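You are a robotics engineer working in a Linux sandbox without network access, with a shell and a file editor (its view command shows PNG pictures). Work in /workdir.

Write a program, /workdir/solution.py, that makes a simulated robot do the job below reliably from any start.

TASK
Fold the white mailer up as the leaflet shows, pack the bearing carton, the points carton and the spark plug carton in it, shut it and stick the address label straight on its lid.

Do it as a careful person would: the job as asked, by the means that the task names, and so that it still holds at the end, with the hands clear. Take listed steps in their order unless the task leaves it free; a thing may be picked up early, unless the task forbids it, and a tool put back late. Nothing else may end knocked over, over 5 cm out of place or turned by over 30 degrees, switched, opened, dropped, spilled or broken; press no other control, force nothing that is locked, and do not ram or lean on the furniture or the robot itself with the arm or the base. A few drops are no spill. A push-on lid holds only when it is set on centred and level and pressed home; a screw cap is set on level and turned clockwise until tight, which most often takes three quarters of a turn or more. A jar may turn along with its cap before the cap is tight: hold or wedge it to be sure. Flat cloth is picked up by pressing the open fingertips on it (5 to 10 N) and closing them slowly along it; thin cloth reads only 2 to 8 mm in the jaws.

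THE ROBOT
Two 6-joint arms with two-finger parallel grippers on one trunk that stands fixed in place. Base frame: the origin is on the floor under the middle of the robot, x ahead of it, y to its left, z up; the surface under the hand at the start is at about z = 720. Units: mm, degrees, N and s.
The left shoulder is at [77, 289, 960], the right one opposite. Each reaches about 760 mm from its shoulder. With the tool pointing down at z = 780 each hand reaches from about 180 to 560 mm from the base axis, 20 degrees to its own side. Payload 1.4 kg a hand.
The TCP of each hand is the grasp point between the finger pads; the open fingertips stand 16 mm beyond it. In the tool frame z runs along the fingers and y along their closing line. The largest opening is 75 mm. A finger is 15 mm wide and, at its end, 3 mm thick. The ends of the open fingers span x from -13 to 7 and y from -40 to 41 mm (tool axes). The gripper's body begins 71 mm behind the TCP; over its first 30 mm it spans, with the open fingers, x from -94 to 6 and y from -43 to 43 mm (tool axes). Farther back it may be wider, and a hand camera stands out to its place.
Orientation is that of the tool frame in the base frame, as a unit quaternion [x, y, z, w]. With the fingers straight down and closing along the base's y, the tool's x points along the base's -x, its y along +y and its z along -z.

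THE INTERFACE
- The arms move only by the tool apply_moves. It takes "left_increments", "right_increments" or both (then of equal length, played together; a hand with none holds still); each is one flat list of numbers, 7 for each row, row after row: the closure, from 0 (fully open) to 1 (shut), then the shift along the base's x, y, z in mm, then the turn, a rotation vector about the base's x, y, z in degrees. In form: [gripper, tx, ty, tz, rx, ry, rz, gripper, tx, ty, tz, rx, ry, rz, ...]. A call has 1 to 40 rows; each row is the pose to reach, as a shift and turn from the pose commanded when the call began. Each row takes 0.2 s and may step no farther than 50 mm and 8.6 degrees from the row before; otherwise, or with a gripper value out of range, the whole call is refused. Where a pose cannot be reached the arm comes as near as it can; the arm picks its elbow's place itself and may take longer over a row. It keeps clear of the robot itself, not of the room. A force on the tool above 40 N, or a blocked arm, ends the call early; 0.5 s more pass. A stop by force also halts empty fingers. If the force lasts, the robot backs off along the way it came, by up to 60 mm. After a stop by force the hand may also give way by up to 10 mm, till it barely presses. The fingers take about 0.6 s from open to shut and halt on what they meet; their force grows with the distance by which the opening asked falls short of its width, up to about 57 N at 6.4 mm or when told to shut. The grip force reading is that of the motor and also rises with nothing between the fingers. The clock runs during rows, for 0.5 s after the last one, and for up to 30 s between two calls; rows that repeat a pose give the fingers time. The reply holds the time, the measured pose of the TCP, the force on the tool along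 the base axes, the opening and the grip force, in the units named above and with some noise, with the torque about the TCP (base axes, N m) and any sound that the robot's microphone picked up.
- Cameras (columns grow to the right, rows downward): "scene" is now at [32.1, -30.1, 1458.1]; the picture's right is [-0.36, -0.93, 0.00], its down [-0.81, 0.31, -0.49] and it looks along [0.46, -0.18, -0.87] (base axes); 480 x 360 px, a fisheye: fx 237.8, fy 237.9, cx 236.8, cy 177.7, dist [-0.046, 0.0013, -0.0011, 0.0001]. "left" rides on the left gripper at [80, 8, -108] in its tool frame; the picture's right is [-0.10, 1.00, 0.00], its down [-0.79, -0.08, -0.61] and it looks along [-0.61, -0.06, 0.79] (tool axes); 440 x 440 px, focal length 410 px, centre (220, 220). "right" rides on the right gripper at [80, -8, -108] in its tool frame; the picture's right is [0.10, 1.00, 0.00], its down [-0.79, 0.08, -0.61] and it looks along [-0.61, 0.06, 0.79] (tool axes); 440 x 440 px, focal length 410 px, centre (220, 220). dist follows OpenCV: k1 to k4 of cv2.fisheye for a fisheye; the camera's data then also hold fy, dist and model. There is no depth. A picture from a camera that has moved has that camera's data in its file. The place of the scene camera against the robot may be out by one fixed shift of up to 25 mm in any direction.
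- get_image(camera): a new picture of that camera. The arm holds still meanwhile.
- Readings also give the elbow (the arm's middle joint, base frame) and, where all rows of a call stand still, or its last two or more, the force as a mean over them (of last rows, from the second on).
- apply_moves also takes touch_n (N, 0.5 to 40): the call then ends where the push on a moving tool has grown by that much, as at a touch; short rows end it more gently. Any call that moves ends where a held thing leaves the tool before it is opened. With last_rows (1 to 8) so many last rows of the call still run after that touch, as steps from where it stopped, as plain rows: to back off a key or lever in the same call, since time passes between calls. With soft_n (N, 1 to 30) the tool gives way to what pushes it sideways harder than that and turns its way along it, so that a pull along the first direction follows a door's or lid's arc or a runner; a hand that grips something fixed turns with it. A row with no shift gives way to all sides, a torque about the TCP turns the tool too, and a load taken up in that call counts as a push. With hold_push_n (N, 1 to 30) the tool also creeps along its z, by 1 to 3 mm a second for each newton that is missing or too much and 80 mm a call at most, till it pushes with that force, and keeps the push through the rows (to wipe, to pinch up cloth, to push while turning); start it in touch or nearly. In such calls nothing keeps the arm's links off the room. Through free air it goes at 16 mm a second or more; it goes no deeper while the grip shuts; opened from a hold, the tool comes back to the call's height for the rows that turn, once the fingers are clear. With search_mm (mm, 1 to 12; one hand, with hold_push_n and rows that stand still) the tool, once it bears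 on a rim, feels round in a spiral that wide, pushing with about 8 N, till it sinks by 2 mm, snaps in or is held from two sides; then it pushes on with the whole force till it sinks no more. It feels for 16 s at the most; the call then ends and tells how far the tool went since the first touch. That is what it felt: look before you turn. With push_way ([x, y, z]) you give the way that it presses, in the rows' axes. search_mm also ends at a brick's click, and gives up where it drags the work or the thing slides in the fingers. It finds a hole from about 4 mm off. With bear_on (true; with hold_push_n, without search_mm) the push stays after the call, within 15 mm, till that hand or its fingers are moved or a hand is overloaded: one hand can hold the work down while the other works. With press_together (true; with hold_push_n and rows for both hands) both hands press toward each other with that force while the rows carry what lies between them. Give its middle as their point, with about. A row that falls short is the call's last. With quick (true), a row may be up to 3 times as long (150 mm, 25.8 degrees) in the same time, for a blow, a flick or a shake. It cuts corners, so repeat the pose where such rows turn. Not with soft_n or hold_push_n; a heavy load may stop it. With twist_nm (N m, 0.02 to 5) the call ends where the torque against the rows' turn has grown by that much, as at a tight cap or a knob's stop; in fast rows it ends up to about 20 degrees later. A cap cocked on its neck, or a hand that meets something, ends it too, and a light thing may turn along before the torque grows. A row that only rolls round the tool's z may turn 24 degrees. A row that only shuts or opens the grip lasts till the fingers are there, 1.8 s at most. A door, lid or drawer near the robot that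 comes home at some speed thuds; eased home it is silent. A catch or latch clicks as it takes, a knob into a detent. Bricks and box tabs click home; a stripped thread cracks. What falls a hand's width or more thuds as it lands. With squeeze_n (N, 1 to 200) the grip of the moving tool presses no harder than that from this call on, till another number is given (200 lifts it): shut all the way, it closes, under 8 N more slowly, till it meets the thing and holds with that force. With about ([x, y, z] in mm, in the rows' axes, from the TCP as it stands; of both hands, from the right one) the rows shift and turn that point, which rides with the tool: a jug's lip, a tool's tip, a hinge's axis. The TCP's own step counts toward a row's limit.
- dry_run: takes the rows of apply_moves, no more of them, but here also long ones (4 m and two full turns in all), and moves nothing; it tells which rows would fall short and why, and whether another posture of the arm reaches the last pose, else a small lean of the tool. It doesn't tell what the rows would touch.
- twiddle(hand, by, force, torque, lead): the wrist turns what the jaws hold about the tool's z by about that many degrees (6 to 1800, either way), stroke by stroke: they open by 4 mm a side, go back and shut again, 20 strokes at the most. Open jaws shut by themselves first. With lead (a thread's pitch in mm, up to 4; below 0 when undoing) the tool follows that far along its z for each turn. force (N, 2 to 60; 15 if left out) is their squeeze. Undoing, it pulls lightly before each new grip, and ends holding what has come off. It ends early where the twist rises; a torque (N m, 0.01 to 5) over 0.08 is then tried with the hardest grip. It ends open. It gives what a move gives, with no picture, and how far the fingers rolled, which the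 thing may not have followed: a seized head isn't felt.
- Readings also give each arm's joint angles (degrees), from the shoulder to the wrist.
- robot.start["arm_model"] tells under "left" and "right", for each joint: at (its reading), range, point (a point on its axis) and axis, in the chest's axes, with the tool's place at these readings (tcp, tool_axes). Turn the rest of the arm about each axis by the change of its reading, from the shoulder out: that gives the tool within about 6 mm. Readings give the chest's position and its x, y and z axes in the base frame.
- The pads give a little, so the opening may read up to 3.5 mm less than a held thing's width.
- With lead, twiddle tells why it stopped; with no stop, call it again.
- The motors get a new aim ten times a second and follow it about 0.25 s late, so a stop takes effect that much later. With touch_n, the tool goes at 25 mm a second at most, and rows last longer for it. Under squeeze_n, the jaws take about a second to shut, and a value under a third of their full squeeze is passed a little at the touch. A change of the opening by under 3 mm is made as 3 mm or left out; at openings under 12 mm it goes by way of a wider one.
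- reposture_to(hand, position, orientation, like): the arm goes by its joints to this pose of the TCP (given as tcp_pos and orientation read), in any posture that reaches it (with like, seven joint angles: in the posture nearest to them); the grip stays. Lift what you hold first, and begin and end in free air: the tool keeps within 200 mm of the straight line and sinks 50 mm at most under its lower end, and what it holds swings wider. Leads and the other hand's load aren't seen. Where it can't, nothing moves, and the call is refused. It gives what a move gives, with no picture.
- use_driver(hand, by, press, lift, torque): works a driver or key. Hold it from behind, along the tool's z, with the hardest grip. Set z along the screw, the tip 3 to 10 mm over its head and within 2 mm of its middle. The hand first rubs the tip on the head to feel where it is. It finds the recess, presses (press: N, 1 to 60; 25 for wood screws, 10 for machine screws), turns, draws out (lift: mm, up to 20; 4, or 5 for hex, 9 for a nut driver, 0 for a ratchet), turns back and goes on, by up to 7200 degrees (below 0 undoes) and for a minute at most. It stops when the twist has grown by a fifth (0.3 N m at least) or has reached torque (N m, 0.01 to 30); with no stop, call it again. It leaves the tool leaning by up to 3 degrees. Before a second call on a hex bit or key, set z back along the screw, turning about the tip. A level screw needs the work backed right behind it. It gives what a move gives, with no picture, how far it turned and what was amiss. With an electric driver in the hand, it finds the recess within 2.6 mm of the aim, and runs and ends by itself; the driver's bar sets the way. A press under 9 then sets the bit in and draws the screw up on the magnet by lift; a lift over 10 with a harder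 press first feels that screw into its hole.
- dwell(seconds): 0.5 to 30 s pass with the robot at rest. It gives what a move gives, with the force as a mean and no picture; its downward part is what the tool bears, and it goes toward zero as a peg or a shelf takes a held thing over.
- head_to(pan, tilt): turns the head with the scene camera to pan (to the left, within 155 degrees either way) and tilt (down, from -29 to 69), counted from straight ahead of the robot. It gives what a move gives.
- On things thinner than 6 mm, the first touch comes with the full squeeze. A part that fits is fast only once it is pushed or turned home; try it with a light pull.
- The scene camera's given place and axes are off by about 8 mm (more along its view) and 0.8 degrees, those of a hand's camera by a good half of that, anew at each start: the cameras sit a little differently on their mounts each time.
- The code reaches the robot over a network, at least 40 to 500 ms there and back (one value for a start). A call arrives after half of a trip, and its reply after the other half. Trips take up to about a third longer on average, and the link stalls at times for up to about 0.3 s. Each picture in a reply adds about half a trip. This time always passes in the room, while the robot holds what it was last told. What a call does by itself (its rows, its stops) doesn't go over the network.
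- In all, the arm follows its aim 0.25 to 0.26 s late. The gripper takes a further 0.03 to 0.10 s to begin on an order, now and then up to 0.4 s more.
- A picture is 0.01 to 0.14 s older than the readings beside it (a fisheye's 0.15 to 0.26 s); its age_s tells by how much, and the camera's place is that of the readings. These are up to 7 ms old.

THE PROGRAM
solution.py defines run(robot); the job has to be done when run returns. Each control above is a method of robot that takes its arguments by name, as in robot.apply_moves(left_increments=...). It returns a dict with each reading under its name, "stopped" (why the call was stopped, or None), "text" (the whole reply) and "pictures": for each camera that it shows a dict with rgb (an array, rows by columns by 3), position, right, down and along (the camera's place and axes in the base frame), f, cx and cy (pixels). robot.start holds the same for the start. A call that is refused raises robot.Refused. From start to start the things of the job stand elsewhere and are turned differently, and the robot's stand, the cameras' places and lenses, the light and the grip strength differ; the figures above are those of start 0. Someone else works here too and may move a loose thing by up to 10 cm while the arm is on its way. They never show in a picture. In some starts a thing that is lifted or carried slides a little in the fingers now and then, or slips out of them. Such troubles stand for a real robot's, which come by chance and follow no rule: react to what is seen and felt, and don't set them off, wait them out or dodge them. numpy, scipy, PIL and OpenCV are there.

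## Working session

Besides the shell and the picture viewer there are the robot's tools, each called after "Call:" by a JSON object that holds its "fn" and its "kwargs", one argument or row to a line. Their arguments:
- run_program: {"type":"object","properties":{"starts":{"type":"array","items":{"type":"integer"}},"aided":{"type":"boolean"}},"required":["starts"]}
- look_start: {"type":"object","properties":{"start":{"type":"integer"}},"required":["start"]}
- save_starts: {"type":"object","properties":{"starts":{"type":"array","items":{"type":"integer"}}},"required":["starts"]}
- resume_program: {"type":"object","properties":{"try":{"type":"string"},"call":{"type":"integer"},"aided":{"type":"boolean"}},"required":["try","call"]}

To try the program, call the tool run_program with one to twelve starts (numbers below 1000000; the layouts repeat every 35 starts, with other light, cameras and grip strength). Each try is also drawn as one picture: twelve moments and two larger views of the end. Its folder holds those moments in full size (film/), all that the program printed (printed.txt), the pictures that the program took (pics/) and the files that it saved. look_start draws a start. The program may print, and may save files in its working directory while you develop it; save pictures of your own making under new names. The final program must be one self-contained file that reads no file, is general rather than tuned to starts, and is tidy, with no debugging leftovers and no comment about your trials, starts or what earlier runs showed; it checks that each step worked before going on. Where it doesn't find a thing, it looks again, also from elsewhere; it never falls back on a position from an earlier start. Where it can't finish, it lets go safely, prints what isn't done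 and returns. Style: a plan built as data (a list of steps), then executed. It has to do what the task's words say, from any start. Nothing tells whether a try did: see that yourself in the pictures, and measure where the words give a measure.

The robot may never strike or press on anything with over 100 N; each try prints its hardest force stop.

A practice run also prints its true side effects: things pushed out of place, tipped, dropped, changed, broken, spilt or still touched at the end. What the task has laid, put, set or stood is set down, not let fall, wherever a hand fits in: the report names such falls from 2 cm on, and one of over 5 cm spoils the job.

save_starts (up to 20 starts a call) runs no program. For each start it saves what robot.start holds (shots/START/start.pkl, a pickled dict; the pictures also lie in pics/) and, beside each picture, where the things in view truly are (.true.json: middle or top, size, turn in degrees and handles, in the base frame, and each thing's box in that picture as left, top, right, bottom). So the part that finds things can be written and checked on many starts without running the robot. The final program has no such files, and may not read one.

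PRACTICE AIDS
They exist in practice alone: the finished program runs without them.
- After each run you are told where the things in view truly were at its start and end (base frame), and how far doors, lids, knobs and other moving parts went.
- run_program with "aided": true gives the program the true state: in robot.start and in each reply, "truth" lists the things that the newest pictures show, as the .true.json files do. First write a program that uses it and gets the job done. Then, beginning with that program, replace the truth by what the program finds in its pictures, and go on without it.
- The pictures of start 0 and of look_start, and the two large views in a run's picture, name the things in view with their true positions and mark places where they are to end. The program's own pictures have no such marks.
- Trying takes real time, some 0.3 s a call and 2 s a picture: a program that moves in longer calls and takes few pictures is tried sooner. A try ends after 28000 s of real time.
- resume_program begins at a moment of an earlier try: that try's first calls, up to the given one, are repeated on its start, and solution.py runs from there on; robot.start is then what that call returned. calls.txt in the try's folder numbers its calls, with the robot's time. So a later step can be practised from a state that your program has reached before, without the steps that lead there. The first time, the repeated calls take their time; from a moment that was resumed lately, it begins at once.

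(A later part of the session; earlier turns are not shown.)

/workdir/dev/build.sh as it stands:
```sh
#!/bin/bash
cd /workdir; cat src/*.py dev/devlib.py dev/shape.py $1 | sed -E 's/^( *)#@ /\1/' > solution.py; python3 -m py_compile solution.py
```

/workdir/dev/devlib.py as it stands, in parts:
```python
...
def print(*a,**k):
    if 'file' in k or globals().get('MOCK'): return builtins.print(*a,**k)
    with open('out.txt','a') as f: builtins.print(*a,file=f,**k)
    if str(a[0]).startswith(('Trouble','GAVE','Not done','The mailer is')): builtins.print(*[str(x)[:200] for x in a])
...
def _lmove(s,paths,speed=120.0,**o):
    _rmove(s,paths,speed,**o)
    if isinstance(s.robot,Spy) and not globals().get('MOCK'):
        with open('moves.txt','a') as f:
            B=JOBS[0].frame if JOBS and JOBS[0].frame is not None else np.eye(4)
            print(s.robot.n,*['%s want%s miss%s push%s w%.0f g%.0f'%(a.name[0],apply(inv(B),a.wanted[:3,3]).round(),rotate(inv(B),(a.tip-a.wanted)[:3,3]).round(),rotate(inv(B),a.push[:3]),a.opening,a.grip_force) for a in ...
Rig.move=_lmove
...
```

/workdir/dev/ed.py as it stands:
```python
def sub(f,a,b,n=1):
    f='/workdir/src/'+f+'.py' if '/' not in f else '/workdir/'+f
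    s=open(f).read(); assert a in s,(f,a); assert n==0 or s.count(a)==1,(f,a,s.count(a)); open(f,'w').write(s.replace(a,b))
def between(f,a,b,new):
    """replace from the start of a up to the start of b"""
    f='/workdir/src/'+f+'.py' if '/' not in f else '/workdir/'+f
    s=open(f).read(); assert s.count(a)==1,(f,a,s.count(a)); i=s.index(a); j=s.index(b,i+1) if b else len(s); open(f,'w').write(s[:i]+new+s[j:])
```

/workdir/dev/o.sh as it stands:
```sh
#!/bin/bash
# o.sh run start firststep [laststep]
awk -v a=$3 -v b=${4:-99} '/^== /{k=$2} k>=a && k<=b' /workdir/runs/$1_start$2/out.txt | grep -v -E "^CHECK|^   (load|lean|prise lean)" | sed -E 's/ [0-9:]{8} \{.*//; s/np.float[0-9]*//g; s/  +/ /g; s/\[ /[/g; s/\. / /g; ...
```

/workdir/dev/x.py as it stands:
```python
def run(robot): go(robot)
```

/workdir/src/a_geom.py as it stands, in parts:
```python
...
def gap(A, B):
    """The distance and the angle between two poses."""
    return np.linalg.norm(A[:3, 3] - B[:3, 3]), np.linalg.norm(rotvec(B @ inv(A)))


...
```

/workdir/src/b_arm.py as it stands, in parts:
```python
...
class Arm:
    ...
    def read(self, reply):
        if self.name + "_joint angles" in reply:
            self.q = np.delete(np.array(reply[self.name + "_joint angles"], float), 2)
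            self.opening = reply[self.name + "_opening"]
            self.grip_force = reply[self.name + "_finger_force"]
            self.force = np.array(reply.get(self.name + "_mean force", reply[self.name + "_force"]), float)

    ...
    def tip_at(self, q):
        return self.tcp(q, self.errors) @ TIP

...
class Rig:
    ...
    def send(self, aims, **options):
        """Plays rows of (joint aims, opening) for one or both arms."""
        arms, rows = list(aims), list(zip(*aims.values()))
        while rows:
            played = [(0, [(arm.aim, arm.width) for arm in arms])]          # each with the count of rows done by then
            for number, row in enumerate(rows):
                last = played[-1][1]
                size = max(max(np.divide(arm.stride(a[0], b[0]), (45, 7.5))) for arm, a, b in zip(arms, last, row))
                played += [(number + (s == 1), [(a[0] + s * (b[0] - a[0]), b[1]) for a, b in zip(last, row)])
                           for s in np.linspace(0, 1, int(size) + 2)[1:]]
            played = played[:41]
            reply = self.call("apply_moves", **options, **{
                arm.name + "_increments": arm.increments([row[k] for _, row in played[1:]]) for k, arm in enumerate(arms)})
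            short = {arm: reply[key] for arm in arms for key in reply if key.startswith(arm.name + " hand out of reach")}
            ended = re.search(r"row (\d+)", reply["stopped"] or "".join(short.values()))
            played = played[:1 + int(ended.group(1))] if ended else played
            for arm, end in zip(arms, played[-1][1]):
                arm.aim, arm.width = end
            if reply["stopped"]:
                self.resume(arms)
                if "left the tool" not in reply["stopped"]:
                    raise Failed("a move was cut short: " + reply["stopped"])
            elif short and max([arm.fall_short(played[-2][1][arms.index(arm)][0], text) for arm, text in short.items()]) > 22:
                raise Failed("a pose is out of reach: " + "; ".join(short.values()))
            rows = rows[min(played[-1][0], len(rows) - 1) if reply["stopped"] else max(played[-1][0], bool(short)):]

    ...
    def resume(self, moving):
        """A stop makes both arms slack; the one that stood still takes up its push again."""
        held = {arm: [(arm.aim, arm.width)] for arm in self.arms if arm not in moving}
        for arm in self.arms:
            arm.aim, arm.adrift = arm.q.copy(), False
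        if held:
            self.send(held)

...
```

Call:
{"fn": "run_program", "kwargs": {
  "starts": [0,6,14,17,18,21],
  "aided": true
}}

```text
start 0: the program ran to its end; ended at 273 s after 161 calls; force stops 1, the hardest at 40 N; side effects: pk mailer left side is still touched; picture: runs/083_start0/film.png
truly, at the start (base frame, mm): white mailer middle [450.0, -81.0, 721.0], turned 85.0 degrees; bearing carton middle [496.0, 320.0, 729.0], turned 100.0 degrees; white mailer inside top [446.0, -81.0, 723.0], turned 85.0 degrees; points carton middle [330.0, -422.0, 730.0], turned -4.0 degrees; spark plug carton middle [368.0, 302.0, 732.0], turned -171.0 degrees; address label middle [611.0, -418.0, 795.0], turned -78.0 degrees; white mailer right lid wing middle [277.0, 50.0, 721.0], turned to 0.0 degrees (shut 90.0, open 0.0); white mailer right back ear middle [371.0, 54.0, 721.0], turned to 0.0 degrees (shut 90.0, open 0.0); white mailer left lid wing middle [256.0, -179.0, 721.0], turned to 0.0 degrees (shut 90.0, open 0.0); white mailer left back ear middle [348.0, -200.0, 721.0], turned to 0.0 degrees (shut 90.0, open 0.0); white mailer lid middle [268.0, -65.0, 721.0], turned to -0.0 degrees (shut 90.0, open 0.0); white mailer right wall top middle [465.0, 86.0, 721.0], turned to 0.0 degrees (shut 90.0, open 0.0); white mailer right inner wall middle [468.0, 119.0, 721.0], turned to 0.0 degrees (shut 90.0, open 0.0); white mailer right outer wall middle [462.0, 52.0, 721.0], turned to 0.0 degrees (shut 90.0, open 0.0); white mailer back wall middle [358.0, -73.0, 721.0], turned to -0.0 degrees (shut 90.0, open 0.0); white mailer tuck flap middle [181.0, -57.0, 721.0], turned to -0.0 degrees (shut 90.0, open 0.0)
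truly, at the end (base frame, mm): white mailer middle [447.0, -91.0, 722.0], turned 72.0 degrees; white mailer inside top [443.0, -90.0, 723.0], turned 72.0 degrees; points carton middle [330.0, -422.0, 730.0], turned -4.0 degrees; spark plug carton middle [356.0, 359.0, 732.0], turned -140.0 degrees; address label middle [611.0, -418.0, 795.0], turned -78.0 degrees; white mailer left outer wall middle [405.0, -218.0, 721.0], turned to -0.0 degrees (shut 90.0, open 0.0); white mailer left wall top middle [395.0, -250.0, 722.0], turned to 0.1 degrees (shut 90.0, open 0.0); white mailer right back ear middle [401.0, 58.0, 722.0], turned to 0.0 degrees (shut 90.0, open 0.0); white mailer right lid wing middle [308.0, 75.0, 722.0], turned to -0.0 degrees (shut 90.0, open 0.0); white mailer left inner wall middle [384.0, -282.0, 722.0], turned to 0.0 degrees (shut 90.0, open 0.0); white mailer left back ear middle [321.0, -184.0, 722.0], turned to 0.0 degrees (shut 90.0, open 0.0); white mailer left front ear middle [494.0, -240.0, 722.0], turned to 0.0 degrees (shut 90.0, open 0.0); white mailer right outer wall middle [489.0, 36.0, 722.0], turned to -0.0 degrees (shut 90.0, open 0.0); white mailer right wall top middle [499.0, 69.0, 722.0], turned to -0.0 degrees (shut 90.0, open 0.0); white mailer lid middle [274.0, -34.0, 722.0], turned to 0.0 degrees (shut 90.0, open 0.0); white mailer back wall middle [359.0, -62.0, 722.0], turned to 0.0 degrees (shut 90.0, open 0.0)
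truly, parts that move: white mailer right lid wing turns from 90 (shut) to 0 (open) degrees: 0 at the start, 0 to 0 on the way, -0 at the end; white mailer right back ear turns from 90 (shut) to 0 (open) degrees: 0 at the start, 0 to 0 on the way, 0 at the end; white mailer left lid wing turns from 90 (shut) to 0 (open) degrees: 0 at the start, 0 to 0 on the way, 0 at the end; white mailer left back ear turns from 90 (shut) to 0 (open) degrees: 0 at the start, 0 to 0 on the way, 0 at the end; white mailer lid turns from 90 (shut) to 0 (open) degrees: -0 at the start, -0 to -0 on the way, 0 at the end; white mailer right wall top turns from 90 (shut) to 0 (open) degrees: 0 at the start, 0 to 0 on the way, -0 at the end; white mailer right inner wall turns from 90 (shut) to 0 (open) degrees: 0 at the start, 0 to 0 on the way, 0 at the end; white mailer right outer wall turns from 90 (shut) to 0 (open) degrees: 0 at the start, 0 to 0 on the way, -0 at the end
Trouble as I tried to lay the mailer ready: a move was cut short: stopped in row 2 (left hand): the force on the tool passed its limit at 40 N (the readings are from after the stop); the commanded pos
GAVE UP lay the mailer ready

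start 6: the program ran to its end; ended at 969 s after 523 calls; force stops 0; side effects: pk mailer is still touched; pk mailer left back ear is still touched; picture: runs/083_start6/film.png
truly, at the start (base frame, mm): white mailer middle [374.0, 7.0, 721.0], turned -97.0 degrees; bearing carton middle [482.0, 288.0, 729.0], turned 159.0 degrees; white mailer inside top [378.0, 6.0, 723.0], turned -97.0 degrees; points carton middle [425.0, -264.0, 730.0], turned 171.0 degrees; spark plug carton middle [390.0, 443.0, 732.0], turned -62.0 degrees; address label middle [566.0, -240.0, 795.0], turned -102.0 degrees; white mailer left inner wall middle [400.0, 206.0, 721.0], turned to 0.0 degrees (shut 90.0, open 0.0); white mailer left front ear middle [300.0, 144.0, 721.0], turned to -0.0 degrees (shut 90.0, open 0.0); white mailer left wall top middle [395.0, 173.0, 721.0], turned to 0.0 degrees (shut 90.0, open 0.0); white mailer right front ear middle [268.0, -108.0, 721.0], turned to -0.0 degrees (shut 90.0, open 0.0); white mailer right outer wall middle [357.0, -126.0, 721.0], turned to 0.0 degrees (shut 90.0, open 0.0); white mailer right wall top middle [353.0, -160.0, 721.0], turned to 0.0 degrees (shut 90.0, open 0.0); white mailer left outer wall middle [391.0, 139.0, 721.0], turned to 0.0 degrees (shut 90.0, open 0.0); white mailer right inner wall middle [348.0, -193.0, 721.0], turned to 0.0 degrees (shut 90.0, open 0.0); white mailer front wall middle [283.0, 18.0, 721.0], turned to 0.0 degrees (shut 90.0, open 0.0); white mailer right back ear middle [448.0, -131.0, 721.0], turned to 0.0 degrees (shut 90.0, open 0.0)
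truly, at the end (base frame, mm): white mailer middle [405.0, 40.0, 721.0], turned -88.0 degrees; bearing carton middle [514.0, 403.0, 729.0], turned 90.0 degrees; spark plug carton middle [390.0, 443.0, 732.0], turned -62.0 degrees; white mailer left back ear middle [486.0, 162.0, 748.0], turned to -43.3 degrees (shut 90.0, open 0.0); white mailer front wall middle [339.0, 38.0, 751.0], turned to 81.7 degrees (shut 90.0, open 0.0); white mailer back wall middle [471.0, 42.0, 752.0], turned to 82.3 degrees (shut 90.0, open 0.0); white mailer left lid wing middle [485.0, 157.0, 842.0], turned to -0.1 degrees (shut 90.0, open 0.0); white mailer left wall top middle [400.0, 208.0, 722.0], turned to -0.3 degrees (shut 90.0, open 0.0); white mailer left outer wall middle [401.0, 174.0, 722.0], turned to 0.0 degrees (shut 90.0, open 0.0); white mailer left inner wall middle [399.0, 239.0, 732.0], turned to 19.9 degrees (shut 90.0, open 0.0); white mailer right outer wall middle [409.0, -94.0, 722.0], turned to 0.0 degrees (shut 90.0, open 0.0); white mailer right front ear middle [326.0, -84.0, 748.0], turned to -38.3 degrees (shut 90.0, open 0.0); white mailer lid middle [488.0, 42.0, 840.0], turned to -5.0 degrees (shut 90.0, open 0.0); white mailer right back ear middle [489.0, -81.0, 748.0], turned to -32.6 degrees (shut 90.0, open 0.0); white mailer left front ear middle [320.0, 160.0, 748.0], turned to -36.0 degrees (shut 90.0, open 0.0); white mailer right lid wing middle [491.0, -72.0, 842.0], turned to 0.0 degrees (shut 90.0, open 0.0)
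truly, parts that move: white mailer left inner wall turns from 90 (shut) to 0 (open) degrees: 0 at the start, 0 to 41.6 on the way, 19.9 at the end; white mailer left front ear turns from 90 (shut) to 0 (open) degrees: -0 at the start, -69.1 to -0 on the way, -36 at the end; white mailer left wall top turns from 90 (shut) to 0 (open) degrees: 0 at the start, -0.3 to 0.3 on the way, -0.3 at the end; white mailer right front ear turns from 90 (shut) to 0 (open) degrees: -0 at the start, -69.1 to -0 on the way, -38.3 at the end; white mailer right outer wall turns from 90 (shut) to 0 (open) degrees: 0 at the start, -0.1 to 0.1 on the way, 0 at the end; white mailer right wall top turns from 90 (shut) to 0 (open) degrees: 0 at the start, -0.3 to 0.3 on the way, -0.3 at the end; white mailer left outer wall turns from 90 (shut) to 0 (open) degrees: 0 at the start, 0 to 0.6 on the way, 0 at the end; white mailer right inner wall turns from 90 (shut) to 0 (open) degrees: 0 at the start, 0 to 41.8 on the way, 20 at the end
Trouble as I tried to fold the left ears in: the back ear jams.
GAVE UP fold the left ears in

start 14: the program ran to its end; ended at 1172 s after 546 calls; force stops 0; side effects: pk mailer back is still touched; pk mailer lid is still touched; pk mailer left dust is still touched; picture: runs/083_start14/film.png
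truly, at the start (base frame, mm): white mailer middle [314.0, -17.0, 721.0], turned -68.0 degrees; bearing carton middle [411.0, 326.0, 729.0], turned 74.0 degrees; white mailer inside top [318.0, -15.0, 723.0], turned -68.0 degrees; points carton middle [263.0, -471.0, 730.0], turned -175.0 degrees; spark plug carton middle [253.0, 385.0, 732.0], turned 135.0 degrees; address label middle [447.0, -369.0, 795.0], turned -124.0 degrees; white mailer right front ear middle [278.0, -169.0, 721.0], turned to -0.0 degrees (shut 90.0, open 0.0); white mailer right outer wall middle [364.0, -141.0, 721.0], turned to 0.0 degrees (shut 90.0, open 0.0); white mailer right wall top middle [377.0, -173.0, 721.0], turned to 0.0 degrees (shut 90.0, open 0.0); white mailer right inner wall middle [390.0, -203.0, 721.0], turned to 0.0 degrees (shut 90.0, open 0.0); white mailer left outer wall middle [263.0, 107.0, 721.0], turned to 0.0 degrees (shut 90.0, open 0.0); white mailer left front ear middle [182.0, 67.0, 721.0], turned to -0.0 degrees (shut 90.0, open 0.0); white mailer front wall middle [229.0, -52.0, 721.0], turned to 0.0 degrees (shut 90.0, open 0.0); white mailer left wall top middle [251.0, 139.0, 721.0], turned to 0.0 degrees (shut 90.0, open 0.0); white mailer left inner wall middle [238.0, 169.0, 721.0], turned to 0.0 degrees (shut 90.0, open 0.0); white mailer left back ear middle [350.0, 135.0, 721.0], turned to 0.0 degrees (shut 90.0, open 0.0)
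truly, at the end (base frame, mm): white mailer middle [404.0, 166.0, 721.0], turned -69.0 degrees; bearing carton middle [452.0, 441.0, 729.0], turned 21.0 degrees; white mailer inside top [408.0, 168.0, 723.0], turned -69.0 degrees; points carton middle [263.0, -471.0, 730.0], turned -175.0 degrees; address label middle [447.0, -369.0, 795.0], turned -124.0 degrees; white mailer left lid wing middle [335.0, 262.0, 802.0], turned to -10.3 degrees (shut 90.0, open 0.0); white mailer back wall middle [440.0, 180.0, 741.0], turned to 140.0 degrees (shut 90.0, open 0.0); white mailer left front ear middle [289.0, 252.0, 752.0], turned to -38.5 degrees (shut 90.0, open 0.0); white mailer right back ear middle [489.0, 63.0, 744.0], turned to -10.0 degrees (shut 90.0, open 0.0); white mailer lid middle [374.0, 155.0, 798.0], turned to 1.3 degrees (shut 90.0, open 0.0); white mailer right outer wall middle [452.0, 41.0, 722.0], turned to 0.0 degrees (shut 90.0, open 0.0); white mailer left outer wall middle [356.0, 291.0, 722.0], turned to 0.0 degrees (shut 90.0, open 0.0); white mailer right lid wing middle [415.0, 47.0, 799.0], turned to 0.0 degrees (shut 90.0, open 0.0); white mailer left back ear middle [398.0, 300.0, 744.0], turned to -10.0 degrees (shut 90.0, open 0.0); white mailer front wall middle [349.0, 145.0, 752.0], turned to 94.0 degrees (shut 90.0, open 0.0); white mailer left inner wall middle [333.0, 352.0, 732.0], turned to 20.3 degrees (shut 90.0, open 0.0)
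truly, parts that move: white mailer right front ear turns from 90 (shut) to 0 (open) degrees: -0 at the start, -68.2 to -0 on the way, -38.5 at the end; white mailer right outer wall turns from 90 (shut) to 0 (open) degrees: 0 at the start, -0.1 to 0.1 on the way, 0 at the end; white mailer right wall top turns from 90 (shut) to 0 (open) degrees: 0 at the start, -0.3 to 0.7 on the way, -0.2 at the end; white mailer right inner wall turns from 90 (shut) to 0 (open) degrees: 0 at the start, -0.1 to 42 on the way, 20.4 at the end; white mailer left outer wall turns from 90 (shut) to 0 (open) degrees: 0 at the start, 0 to 0.3 on the way, 0 at the end; white mailer left front ear turns from 90 (shut) to 0 (open) degrees: -0 at the start, -68.2 to -0 on the way, -38.5 at the end; white mailer front wall turns from 90 (shut) to 0 (open) degrees: 0 at the start, 0 to 157.8 on the way, 94 at the end; white mailer left wall top turns from 90 (shut) to 0 (open) degrees: 0 at the start, -0.2 to 0.9 on the way, -0.2 at the end
Trouble as I tried to lift the front wall's edge: the edge slipped from the finger.
Trouble as I tried to fold the back wall up: a move was cut short: stopped in row 6 (right hand): the arm was blocked; the commanded pose is now the measured one.
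GAVE UP fold the back wall up

start 17: the program ran to its end; ended at 650 s after 321 calls; force stops 0; side effects: pk mailer is still touched; pk mailer front is still touched; pk mailer back is still touched; picture: runs/083_start17/film.png
truly, at the start (base frame, mm): white mailer middle [461.0, 112.0, 721.0], turned -112.0 degrees; bearing carton middle [676.0, 241.0, 729.0], turned 115.0 degrees; white mailer inside top [465.0, 111.0, 723.0], turned -112.0 degrees; points carton middle [573.0, -191.0, 730.0], turned 141.0 degrees; spark plug carton middle [626.0, 393.0, 732.0], turned 44.0 degrees; address label middle [649.0, -233.0, 795.0], turned -92.0 degrees; white mailer front wall middle [376.0, 146.0, 721.0], turned to 0.0 degrees (shut 90.0, open 0.0); white mailer right front ear middle [329.0, 28.0, 721.0], turned to -0.0 degrees (shut 90.0, open 0.0); white mailer left front ear middle [424.0, 264.0, 721.0], turned to -0.0 degrees (shut 90.0, open 0.0); white mailer right outer wall middle [411.0, -12.0, 721.0], turned to 0.0 degrees (shut 90.0, open 0.0); white mailer left outer wall middle [511.0, 237.0, 721.0], turned to 0.0 degrees (shut 90.0, open 0.0); white mailer right wall top middle [398.0, -44.0, 721.0], turned to 0.0 degrees (shut 90.0, open 0.0); white mailer left wall top middle [523.0, 268.0, 721.0], turned to 0.0 degrees (shut 90.0, open 0.0); white mailer right inner wall middle [386.0, -74.0, 721.0], turned to 0.0 degrees (shut 90.0, open 0.0); white mailer back wall middle [546.0, 78.0, 721.0], turned to -0.0 degrees (shut 90.0, open 0.0); white mailer left inner wall middle [536.0, 299.0, 721.0], turned to 0.0 degrees (shut 90.0, open 0.0)
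truly, at the end (base frame, mm): white mailer middle [434.0, 22.0, 721.0], turned -95.0 degrees; bearing carton middle [676.0, 241.0, 729.0], turned 115.0 degrees; white mailer inside top [438.0, 21.0, 723.0], turned -95.0 degrees; points carton middle [425.0, -352.0, 730.0], turned 89.0 degrees; spark plug carton middle [626.0, 393.0, 732.0], turned 44.0 degrees; address label middle [649.0, -233.0, 795.0], turned -92.0 degrees; white mailer front wall middle [356.0, 28.0, 746.0], turned to 54.6 degrees (shut 90.0, open 0.0); white mailer back wall middle [526.0, 14.0, 721.0], turned to -0.0 degrees (shut 90.0, open 0.0); white mailer right back ear middle [515.0, -112.0, 722.0], turned to 0.0 degrees (shut 90.0, open 0.0); white mailer left front ear middle [366.0, 155.0, 745.0], turned to 0.0 degrees (shut 90.0, open 0.0); white mailer right outer wall middle [424.0, -112.0, 722.0], turned to 0.2 degrees (shut 90.0, open 0.0); white mailer right wall top middle [421.0, -146.0, 722.0], turned to -0.2 degrees (shut 90.0, open 0.0); white mailer lid middle [616.0, 7.0, 721.0], turned to 0.0 degrees (shut 90.0, open 0.0); white mailer left outer wall middle [445.0, 155.0, 722.0], turned to 0.0 degrees (shut 90.0, open 0.0); white mailer right lid wing middle [608.0, -107.0, 722.0], turned to 0.0 degrees (shut 90.0, open 0.0); white mailer right front ear middle [346.0, -99.0, 745.0], turned to 0.0 degrees (shut 90.0, open 0.0)
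truly, parts that move: white mailer front wall turns from 90 (shut) to 0 (open) degrees: 0 at the start, 0 to 54.8 on the way, 54.6 at the end; white mailer right front ear turns from 90 (shut) to 0 (open) degrees: -0 at the start, -0 to -0 on the way, 0 at the end; white mailer left front ear turns from 90 (shut) to 0 (open) degrees: -0 at the start, -0 to -0 on the way, 0 at the end; white mailer right outer wall turns from 90 (shut) to 0 (open) degrees: 0 at the start, -0.1 to 0.2 on the way, 0.2 at the end; white mailer left outer wall turns from 90 (shut) to 0 (open) degrees: 0 at the start, -0.1 to 0 on the way, 0 at the end; white mailer right wall top turns from 90 (shut) to 0 (open) degrees: 0 at the start, -0.2 to 6.5 on the way, -0.2 at the end; white mailer left wall top turns from 90 (shut) to 0 (open) degrees: 0 at the start, -0.2 to 2.2 on the way, -0.2 at the end; white mailer right inner wall turns from 90 (shut) to 0 (open) degrees: 0 at the start, 0 to 42.4 on the way, 20.7 at the end
Trouble as I tried to fold the front wall up: a move was cut short: stopped in row 2 (left hand): the arm was blocked (hand on something outside); the commanded pose is now the measured one.
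GAVE UP fold the front wall up

start 18: the program ran to its end; ended at 719 s after 371 calls; force stops 0; side effects: none; picture: runs/083_start18/film.png
truly, at the start (base frame, mm): white mailer middle [434.0, 31.0, 721.0], turned -88.0 degrees; bearing carton middle [612.0, 225.0, 729.0], turned 66.0 degrees; white mailer inside top [438.0, 31.0, 723.0], turned -88.0 degrees; points carton middle [446.0, -271.0, 730.0], turned -70.0 degrees; spark plug carton middle [565.0, 334.0, 732.0], turned -166.0 degrees; address label middle [598.0, -321.0, 795.0], turned -72.0 degrees; white mailer right front ear middle [347.0, -100.0, 721.0], turned to -0.0 degrees (shut 90.0, open 0.0); white mailer front wall middle [342.0, 28.0, 721.0], turned to 0.0 degrees (shut 90.0, open 0.0); white mailer right outer wall middle [438.0, -103.0, 721.0], turned to 0.0 degrees (shut 90.0, open 0.0); white mailer right wall top middle [439.0, -137.0, 721.0], turned to 0.0 degrees (shut 90.0, open 0.0); white mailer right inner wall middle [440.0, -171.0, 721.0], turned to 0.0 degrees (shut 90.0, open 0.0); white mailer left front ear middle [339.0, 155.0, 721.0], turned to -0.0 degrees (shut 90.0, open 0.0); white mailer right back ear middle [529.0, -94.0, 721.0], turned to 0.0 degrees (shut 90.0, open 0.0); white mailer left inner wall middle [428.0, 232.0, 721.0], turned to 0.0 degrees (shut 90.0, open 0.0); white mailer back wall middle [526.0, 33.0, 721.0], turned to -0.0 degrees (shut 90.0, open 0.0); white mailer left outer wall middle [430.0, 164.0, 721.0], turned to 0.0 degrees (shut 90.0, open 0.0)
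truly, at the end (base frame, mm): white mailer middle [434.0, 29.0, 722.0], turned -91.0 degrees; bearing carton middle [444.0, 365.0, 729.0], turned 90.0 degrees; white mailer inside top [438.0, 29.0, 723.0], turned -91.0 degrees; points carton middle [424.0, -316.0, 730.0], turned -89.0 degrees; spark plug carton middle [565.0, 334.0, 732.0], turned -166.0 degrees; address label middle [598.0, -321.0, 795.0], turned -72.0 degrees; white mailer left inner wall middle [436.0, 228.0, 732.0], turned to 19.9 degrees (shut 90.0, open 0.0); white mailer right inner wall middle [432.0, -170.0, 732.0], turned to 20.0 degrees (shut 90.0, open 0.0); white mailer left front ear middle [361.0, 156.0, 749.0], turned to -14.6 degrees (shut 90.0, open 0.0); white mailer left wall top middle [436.0, 197.0, 722.0], turned to -0.2 degrees (shut 90.0, open 0.0); white mailer right front ear middle [359.0, -97.0, 749.0], turned to -14.6 degrees (shut 90.0, open 0.0); white mailer right wall top middle [433.0, -139.0, 722.0], turned to -0.3 degrees (shut 90.0, open 0.0); white mailer left outer wall middle [435.0, 163.0, 722.0], turned to 0.1 degrees (shut 90.0, open 0.0); white mailer right outer wall middle [433.0, -105.0, 722.0], turned to 0.1 degrees (shut 90.0, open 0.0); label feeder middle [635.0, -309.0, 757.0], turned -72.0 degrees; white mailer right back ear middle [524.0, -99.0, 722.0], turned to 0.1 degrees (shut 90.0, open 0.0)
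truly, parts that move: white mailer right front ear turns from 90 (shut) to 0 (open) degrees: -0 at the start, -30.4 to -0 on the way, -14.6 at the end; white mailer front wall turns from 90 (shut) to 0 (open) degrees: 0 at the start, 0 to 147.5 on the way, 78.3 at the end; white mailer right outer wall turns from 90 (shut) to 0 (open) degrees: 0 at the start, -0.1 to 0.4 on the way, 0.1 at the end; white mailer right wall top turns from 90 (shut) to 0 (open) degrees: 0 at the start, -0.3 to 0.6 on the way, -0.3 at the end; white mailer right inner wall turns from 90 (shut) to 0 (open) degrees: 0 at the start, 0 to 41.8 on the way, 20 at the end; white mailer left front ear turns from 90 (shut) to 0 (open) degrees: -0 at the start, -30.4 to -0 on the way, -14.6 at the end; white mailer right back ear turns from 90 (shut) to 0 (open) degrees: 0 at the start, 0 to 0.1 on the way, 0.1 at the end; white mailer left inner wall turns from 90 (shut) to 0 (open) degrees: 0 at the start, -0.1 to 41.5 on the way, 19.9 at the end
Trouble as I tried to lift the front wall's edge: the edge slipped from the finger.
Trouble as I tried to fold the front wall up: the front stands at 131 degrees.
GAVE UP fold the front wall up

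start 21: the program ran to its end; ended at 634 s after 325 calls; force stops 0; side effects: none; picture: runs/083_start21/film.png
truly, at the start (base frame, mm): white mailer middle [426.0, 30.0, 721.0], turned -81.0 degrees; bearing carton middle [583.0, 246.0, 729.0], turned -21.0 degrees; white mailer inside top [429.0, 30.0, 723.0], turned -81.0 degrees; points carton middle [482.0, -301.0, 730.0], turned -98.0 degrees; spark plug carton middle [401.0, 323.0, 732.0], turned 136.0 degrees; address label middle [558.0, -283.0, 795.0], turned -92.0 degrees; white mailer right front ear middle [355.0, -110.0, 721.0], turned to -0.0 degrees (shut 90.0, open 0.0); white mailer right wall top middle [451.0, -136.0, 721.0], turned to 0.0 degrees (shut 90.0, open 0.0); white mailer right outer wall middle [446.0, -103.0, 721.0], turned to 0.0 degrees (shut 90.0, open 0.0); white mailer right inner wall middle [456.0, -169.0, 721.0], turned to 0.0 degrees (shut 90.0, open 0.0); white mailer left front ear middle [316.0, 142.0, 721.0], turned to -0.0 degrees (shut 90.0, open 0.0); white mailer left outer wall middle [405.0, 162.0, 721.0], turned to 0.0 degrees (shut 90.0, open 0.0); white mailer left wall top middle [400.0, 196.0, 721.0], turned to 0.0 degrees (shut 90.0, open 0.0); white mailer front wall middle [335.0, 16.0, 721.0], turned to 0.0 degrees (shut 90.0, open 0.0); white mailer left inner wall middle [395.0, 229.0, 721.0], turned to 0.0 degrees (shut 90.0, open 0.0); white mailer right back ear middle [535.0, -82.0, 721.0], turned to 0.0 degrees (shut 90.0, open 0.0)
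truly, at the end (base frame, mm): white mailer middle [420.0, 25.0, 722.0], turned -88.0 degrees; bearing carton middle [496.0, 375.0, 729.0], turned 0.0 degrees; white mailer inside top [424.0, 25.0, 723.0], turned -88.0 degrees; points carton middle [482.0, -301.0, 730.0], turned -98.0 degrees; spark plug carton middle [402.0, 407.0, 732.0], turned 137.0 degrees; address label middle [558.0, -283.0, 795.0], turned -92.0 degrees; white mailer left inner wall middle [413.0, 224.0, 732.0], turned to 20.2 degrees (shut 90.0, open 0.0); white mailer right inner wall middle [427.0, -174.0, 732.0], turned to 20.6 degrees (shut 90.0, open 0.0); white mailer left wall top middle [414.0, 193.0, 722.0], turned to -0.2 degrees (shut 90.0, open 0.0); white mailer right front ear middle [342.0, -99.0, 748.0], turned to -36.8 degrees (shut 90.0, open 0.0); white mailer left front ear middle [334.0, 144.0, 748.0], turned to -36.8 degrees (shut 90.0, open 0.0); white mailer left outer wall middle [415.0, 159.0, 722.0], turned to 0.0 degrees (shut 90.0, open 0.0); white mailer right outer wall middle [425.0, -109.0, 722.0], turned to 0.0 degrees (shut 90.0, open 0.0); label feeder middle [596.0, -285.0, 757.0], turned -92.0 degrees; white mailer left back ear middle [506.0, 156.0, 722.0], turned to 0.0 degrees (shut 90.0, open 0.0); white mailer right back ear middle [515.0, -99.0, 722.0], turned to 0.0 degrees (shut 90.0, open 0.0)
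truly, parts that move: white mailer right front ear turns from 90 (shut) to 0 (open) degrees: -0 at the start, -68.8 to -0 on the way, -36.8 at the end; white mailer right wall top turns from 90 (shut) to 0 (open) degrees: 0 at the start, -0.2 to 0.5 on the way, -0.2 at the end; white mailer right outer wall turns from 90 (shut) to 0 (open) degrees: 0 at the start, -0.1 to 0.1 on the way, 0 at the end; white mailer right inner wall turns from 90 (shut) to 0 (open) degrees: 0 at the start, -0.1 to 42.7 on the way, 20.6 at the end; white mailer left front ear turns from 90 (shut) to 0 (open) degrees: -0 at the start, -68.8 to -0 on the way, -36.8 at the end; white mailer left outer wall turns from 90 (shut) to 0 (open) degrees: 0 at the start, -0.1 to 0.1 on the way, 0 at the end; white mailer left wall top turns from 90 (shut) to 0 (open) degrees: 0 at the start, -0.2 to 1 on the way, -0.2 at the end; white mailer front wall turns from 90 (shut) to 0 (open) degrees: 0 at the start, 0 to 158.1 on the way, 81.4 at the end
Trouble as I tried to lay the mailer ready: the spark plug carton has been moved.
Trouble as I tried to fold the front wall up: the front stands at 118 degrees.
GAVE UP fold the front wall up
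```

```bash
cd /workdir; m(){ tail -${2:-8} runs/083_start$1/moves.txt | head -${3:-99} | sed -E 's/  +/ /g; s/\. / /g; s/\.\]/]/g; s/\[ /[/g'; }; echo S0; W=130 dev/o.sh 083 0 2 | tail -6 | head -4; m 0 5; echo S17; W=130 dev/o.sh 083 17 5 | head -12; m 17 7; echo; for s in 6 14 18 21; do echo S$s; W=120 dev/o.sh 083 $s 5 6 | grep -E "caught|prised|front l|eased|f=" | sed -E 's/ F\[[^]]*\]//'; done
```

```text
S0
 [153] left hand out of reach, approached as far as the arm can: row 4 (row 4: the arm would meet the robot's body; short by 3.0 m
 [154] left hand out of reach, approached as far as the arm can: row 1 (row 1: the arm would meet the robot's body; short by 8.0 m
 [157] STOP stopped in row 2 (left hand): the force on the tool passed its limit at 40 N (the readings are from after the stop); t
Trouble as I tried to lay the mailer ready: a move was cut short: stopped in row 2 (left hand): the force on the tool passed its l
147 r want[-130 -10 48] miss[0 5 -1] push[0 0 0] w0 g40
148 l want[110 150 9] miss[6 8 -2] push[0 0 0] w0 g44 r want[-130 -10 9] miss[-1 8 -3] push[0 0 0] w0 g40
154 l want[110 150 3] miss[-1 -2 3] push[0 0 -7] w0 g44 r want[-130 -10 3] miss[1 -1 3] push[0 0 -7] w0 g41
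155 l want[123 135 3] miss[-8 5 3] push[2.5 -2.8 -7 ] w0 g44 r want[-133 2 3] miss[4 -5 4] push[-1.1 3.7 -7 ] w0 g40
156 l want[134 119 3] miss[-5 2 4] push[3.1 -3.6 -7 ] w0 g43 r want[-135 14 3] miss[1 -1 4] push[-0.9 4.1 -7 ] w0 g40
S17
== 5 lift the front wall's edge
[260] at [414 26] -91.0 share 0.98 err [-14.3 8 1 ]
[263] at [414 26] -91.0 share 0.97 err [-14.5 7.7 1 ]
[278] caught l [-47.2 -91.2 -3 ] F[2.6 -1.4 19.5] w64 g17 
[281] prised l [-46.9 -89.7 9.9] F[1.8 0.5 20.4] w58 g17 fW=26 LinW=20 RinW=21 RWtop=0 [427,18,721] -92
[287] at [415 27] -91.4 share 0.99 err [-13.7 7.9 0.6]
== 6 fold the front wall up
[290] at [416 27] -91.3 share 0.99 err [-13.4 7.9 0.7]
[299] at [416 27] -91.3 share 0.98 err [-13.4 8 0.7]
 [316] STOP stopped in row 2 (left hand): the arm was blocked (hand on something outside); the commanded pose is now the measured 
Trouble as I tried to fold the front wall up: a move was cut short: stopped in row 2 (left hand): the arm was blocked (hand on som
GAVE UP fold the front wall up
297 r want[50 55 5] miss[-6 2 5] push[-5.1 0 -19 ] w74 g0
300 l want[-45 -119 70] miss[-2 -2 -1] push[0 0 0] w26 g0
303 l want[-45 -119 10] miss[-6 -4 -0] push[0 0 0] w26 g0
312 l want[-45 -102 18] miss[-3 -4 -2] push[-0 1.2 3.3] w23 g1
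313 l want[-44 -98 27] miss[-5 -5 -2] push[0.2 2.3 3.4] w23 g2
314 l want[-44 -92 34] miss[-6 -6 -3] push[0.5 3.6 2.9] w24 g2
315 l want[-43 -86 41] miss[-7 -6 -3] push[0.9 4.9 2.6] w24 g3

S6
[285] caught l [-46.8 -84.5 4.1] w66 g16 
[288] prised l [-47.4 -88.9 18 ] w57 g15 fW=27 LinW=20 RinW=20 RWtop=0 [399,3,722] -95
[338] front l [-33.8 3.7 36.3] w41 g0 fW=153 [400,4,721] -95
[342] eased l [-40.3 -67.3 52.6] w5 g1 fW=82 [400,4,721] -95
[348] at [406 2] -95.1 share 0.99 err [6.2 -1.7 -0.1] f=81 LfE=-38/-38 RfE=-40/-38
S14
[359] caught l [-51.4 -89.5 3 ] w64 g16 
[362] prised l [-42.9 -80.3 4.8] w0 g3 fW=5 LinW=20 LWtop=0 RWtop=0 [399,161,722] -66
[394] caught l [-49.7 -90.4 3.2] w65 g20 
[397] prised l [-49.1 -93.4 18 ] w57 g21 fW=32 LinW=20 LWtop=0 RWtop=0 [406,167,722] -67
[448] front l [-36.6 -7.4 27.2] w40 g1 fW=155 [407,167,721] -67
[452] eased l [-41.9 -71.3 51.7] w6 g0 fW=157 [407,167,721] -67
[458] at [414 164] -67.2 share 0.99 err [6.5 -2.4 -0.2] f=96 LfE=-40/-38 RfE=-39/-38
S18
[272] caught l [-50.2 -86.2 4.6] w63 g16 
[275] prised l [-40.2 -84.3 5.3] w0 g4 fW=3 LinW=20 RinW=20 RWtop=0 [414,23,722] -88
[304] caught l [-49.6 -86.2 4.1] w65 g21 
[307] prised l [-47 -88 17.6] w58 g21 fW=25 LinW=20 RinW=20 RWtop=0 [431,27,722] -90
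[357] front l [-38.2 -13 30.5] w39 g2 fW=146 [434,29,721] -91
[361] eased l [-41.5 -70.9 50.5] w7 g0 fW=78 [434,29,721] -91
[367] at [431 23] -91.2 share 0.98 err [-2.9 -6.4 -0.2] f=131 LfE=-41/-15 RfE=-41/-15
S21
[258] caught l [-47.9 -85.4 2.7] w66 g17 
[261] prised l [-46.3 -90.4 16.8] w57 g16 fW=26 LinW=20 RinW=21 RWtop=0 [416,23,721] -87
[311] front l [-46.5 -12.6 27.7] w39 g1 fW=147 [420,25,721] -88
[315] eased l [-41.6 -66.7 51.9] w8 g0 fW=81 [420,25,721] -88
[321] at [427 27] -87.5 share 0.96 err [6.9 2.2 0.5] f=118 LfE=-57/-37 RfE=-57/-37
```

```bash
cd /workdir/dev; python3 - <<'EOF'
from ed import *
sub('b_arm','''            if reply["stopped"]:
                self.resume(arms)''','''            if reply["stopped"]:
                #@ print('   stop dev',*[(a.name[0],a.aim-a.q,np.round(gap(a.tip_at(a.aim),a.tip_at(a.q))),a.q.round()) for a in arms])
                self.resume(arms)''')
s=open('devlib.py').read()
s=s.replace("w%.0f g%.0f'%(a.name[0],apply","w%.0f g%.0f dq%s'%(a.name[0],apply").replace("a.opening,a.grip_force) for a in paths]","a.opening,a.grip_force,(a.aim-a.q).round()) for a in paths]")
open('devlib.py','w').write(s)
EOF
cd ..; echo 'def run(robot): go(robot,count=1)' > dev/x.py; dev/build.sh dev/x.py; grep CHECK runs/083_start17/out.txt | tail -1; sed -n '/^def off_deck/,/^def /p' src/b_arm.py; grep -E "15[34]\]" runs/083_start0/out.txt | cut -c60-260; ls runs/083_start0/film | tail -3; python3 - <<'EOF'
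import cv2,glob,numpy as np
ims=[cv2.imread(sorted(glob.glob(f'/workdir/runs/083_start{s}/film/*'))[-1]) for s in (0,17)]
print(ims[0].shape); cv2.imwrite('/workdir/v/a.png',np.hstack([cv2.resize(i,(640,int(640*i.shape[0]/i.shape[1]))) for i in ims]))
EOF
```

```text
CHECKPOINT s5 call 287
def off_deck(side, q):
    """The room that the wrist and the camera have to the deck that stands out from the robot's trunk."""
    (x, _, z), (cx, _, cz) = apply(chain(side, q)[0], [(-44, 0, -166.3), (95, 0, -118)])
    return np.array([max(x - 205, z - 975), max(cx - 164, cz - 915, 790 - cz)]) / 2


def pose_of(position, *axes):
rm can: row 4 (row 4: the arm would meet the robot's body; short by 3.0 mm and 0.0 degrees)
rm can: row 1 (row 1: the arm would meet the robot's body; short by 8.0 mm and 1.0 degrees)
09_204s.png
10_247s.png
11_273s.png
(400, 640, 3)
```

View /workdir/v/a.png

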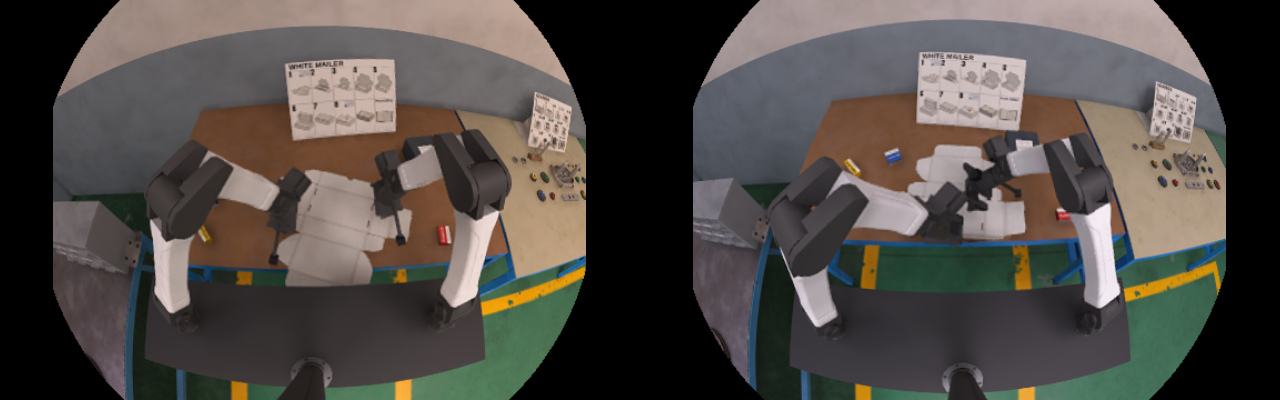

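Call:
{"fn": "resume_program", "kwargs": {
  "try": "083_start17",
  "call": 287,
  "aided": true
}}

```text
start 17: the program ran to its end; ended at 652 s after 36 calls; force stops 0; side effects: pk mailer is still touched; pk mailer back is still touched; picture: runs/084_start17/film.png
truly, at the start (base frame, mm): white mailer middle [461.0, 112.0, 721.0], turned -112.0 degrees; bearing carton middle [676.0, 241.0, 729.0], turned 115.0 degrees; white mailer inside top [465.0, 111.0, 723.0], turned -112.0 degrees; points carton middle [573.0, -191.0, 730.0], turned 141.0 degrees; spark plug carton middle [626.0, 393.0, 732.0], turned 44.0 degrees; address label middle [649.0, -233.0, 795.0], turned -92.0 degrees; white mailer front wall middle [376.0, 146.0, 721.0], turned to 0.0 degrees (shut 90.0, open 0.0); white mailer right front ear middle [329.0, 28.0, 721.0], turned to -0.0 degrees (shut 90.0, open 0.0); white mailer left front ear middle [424.0, 264.0, 721.0], turned to -0.0 degrees (shut 90.0, open 0.0); white mailer right outer wall middle [411.0, -12.0, 721.0], turned to 0.0 degrees (shut 90.0, open 0.0); white mailer left outer wall middle [511.0, 237.0, 721.0], turned to 0.0 degrees (shut 90.0, open 0.0); white mailer right wall top middle [398.0, -44.0, 721.0], turned to 0.0 degrees (shut 90.0, open 0.0); white mailer left wall top middle [523.0, 268.0, 721.0], turned to 0.0 degrees (shut 90.0, open 0.0); white mailer right inner wall middle [386.0, -74.0, 721.0], turned to 0.0 degrees (shut 90.0, open 0.0); white mailer back wall middle [546.0, 78.0, 721.0], turned to -0.0 degrees (shut 90.0, open 0.0); white mailer left inner wall middle [536.0, 299.0, 721.0], turned to 0.0 degrees (shut 90.0, open 0.0)
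truly, at the end (base frame, mm): white mailer middle [434.0, 22.0, 721.0], turned -94.0 degrees; bearing carton middle [676.0, 241.0, 729.0], turned 115.0 degrees; white mailer inside top [438.0, 21.0, 723.0], turned -94.0 degrees; points carton middle [425.0, -352.0, 730.0], turned 89.0 degrees; spark plug carton middle [626.0, 393.0, 732.0], turned 44.0 degrees; address label middle [649.0, -233.0, 795.0], turned -92.0 degrees; white mailer front wall middle [343.0, 29.0, 729.0], turned to 13.8 degrees (shut 90.0, open 0.0); white mailer back wall middle [526.0, 14.0, 721.0], turned to -0.0 degrees (shut 90.0, open 0.0); white mailer right back ear middle [515.0, -112.0, 722.0], turned to 0.0 degrees (shut 90.0, open 0.0); white mailer right outer wall middle [424.0, -112.0, 722.0], turned to 0.3 degrees (shut 90.0, open 0.0); white mailer left front ear middle [354.0, 155.0, 728.0], turned to -0.0 degrees (shut 90.0, open 0.0); white mailer right wall top middle [421.0, -146.0, 722.0], turned to -0.2 degrees (shut 90.0, open 0.0); white mailer lid middle [616.0, 7.0, 722.0], turned to 0.1 degrees (shut 90.0, open 0.0); white mailer right lid wing middle [608.0, -107.0, 722.0], turned to 0.0 degrees (shut 90.0, open 0.0); white mailer left outer wall middle [444.0, 155.0, 722.0], turned to 0.1 degrees (shut 90.0, open 0.0); white mailer right inner wall middle [419.0, -177.0, 732.0], turned to 20.7 degrees (shut 90.0, open 0.0)
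truly, parts that move: white mailer front wall turns from 90 (shut) to 0 (open) degrees: 0 at the start, 0 to 28.6 on the way, 13.8 at the end; white mailer right front ear turns from 90 (shut) to 0 (open) degrees: -0 at the start, -0 to -0 on the way, 0 at the end; white mailer left front ear turns from 90 (shut) to 0 (open) degrees: -0 at the start, -0 to -0 on the way, -0 at the end; white mailer right outer wall turns from 90 (shut) to 0 (open) degrees: 0 at the start, -0.1 to 0.3 on the way, 0.3 at the end; white mailer left outer wall turns from 90 (shut) to 0 (open) degrees: 0 at the start, -0.1 to 0.1 on the way, 0.1 at the end; white mailer right wall top turns from 90 (shut) to 0 (open) degrees: 0 at the start, -0.2 to 6.5 on the way, -0.2 at the end; white mailer left wall top turns from 90 (shut) to 0 (open) degrees: 0 at the start, -0.2 to 2.2 on the way, -0.2 at the end; white mailer right inner wall turns from 90 (shut) to 0 (open) degrees: 0 at the start, 0 to 42.4 on the way, 20.7 at the end
Trouble as I tried to fold the front wall up: a move was cut short: stopped in row 2 (left hand): the arm was blocked (hand on something outside); the commanded pose is now the measured one.
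GAVE UP fold the front wall up
```

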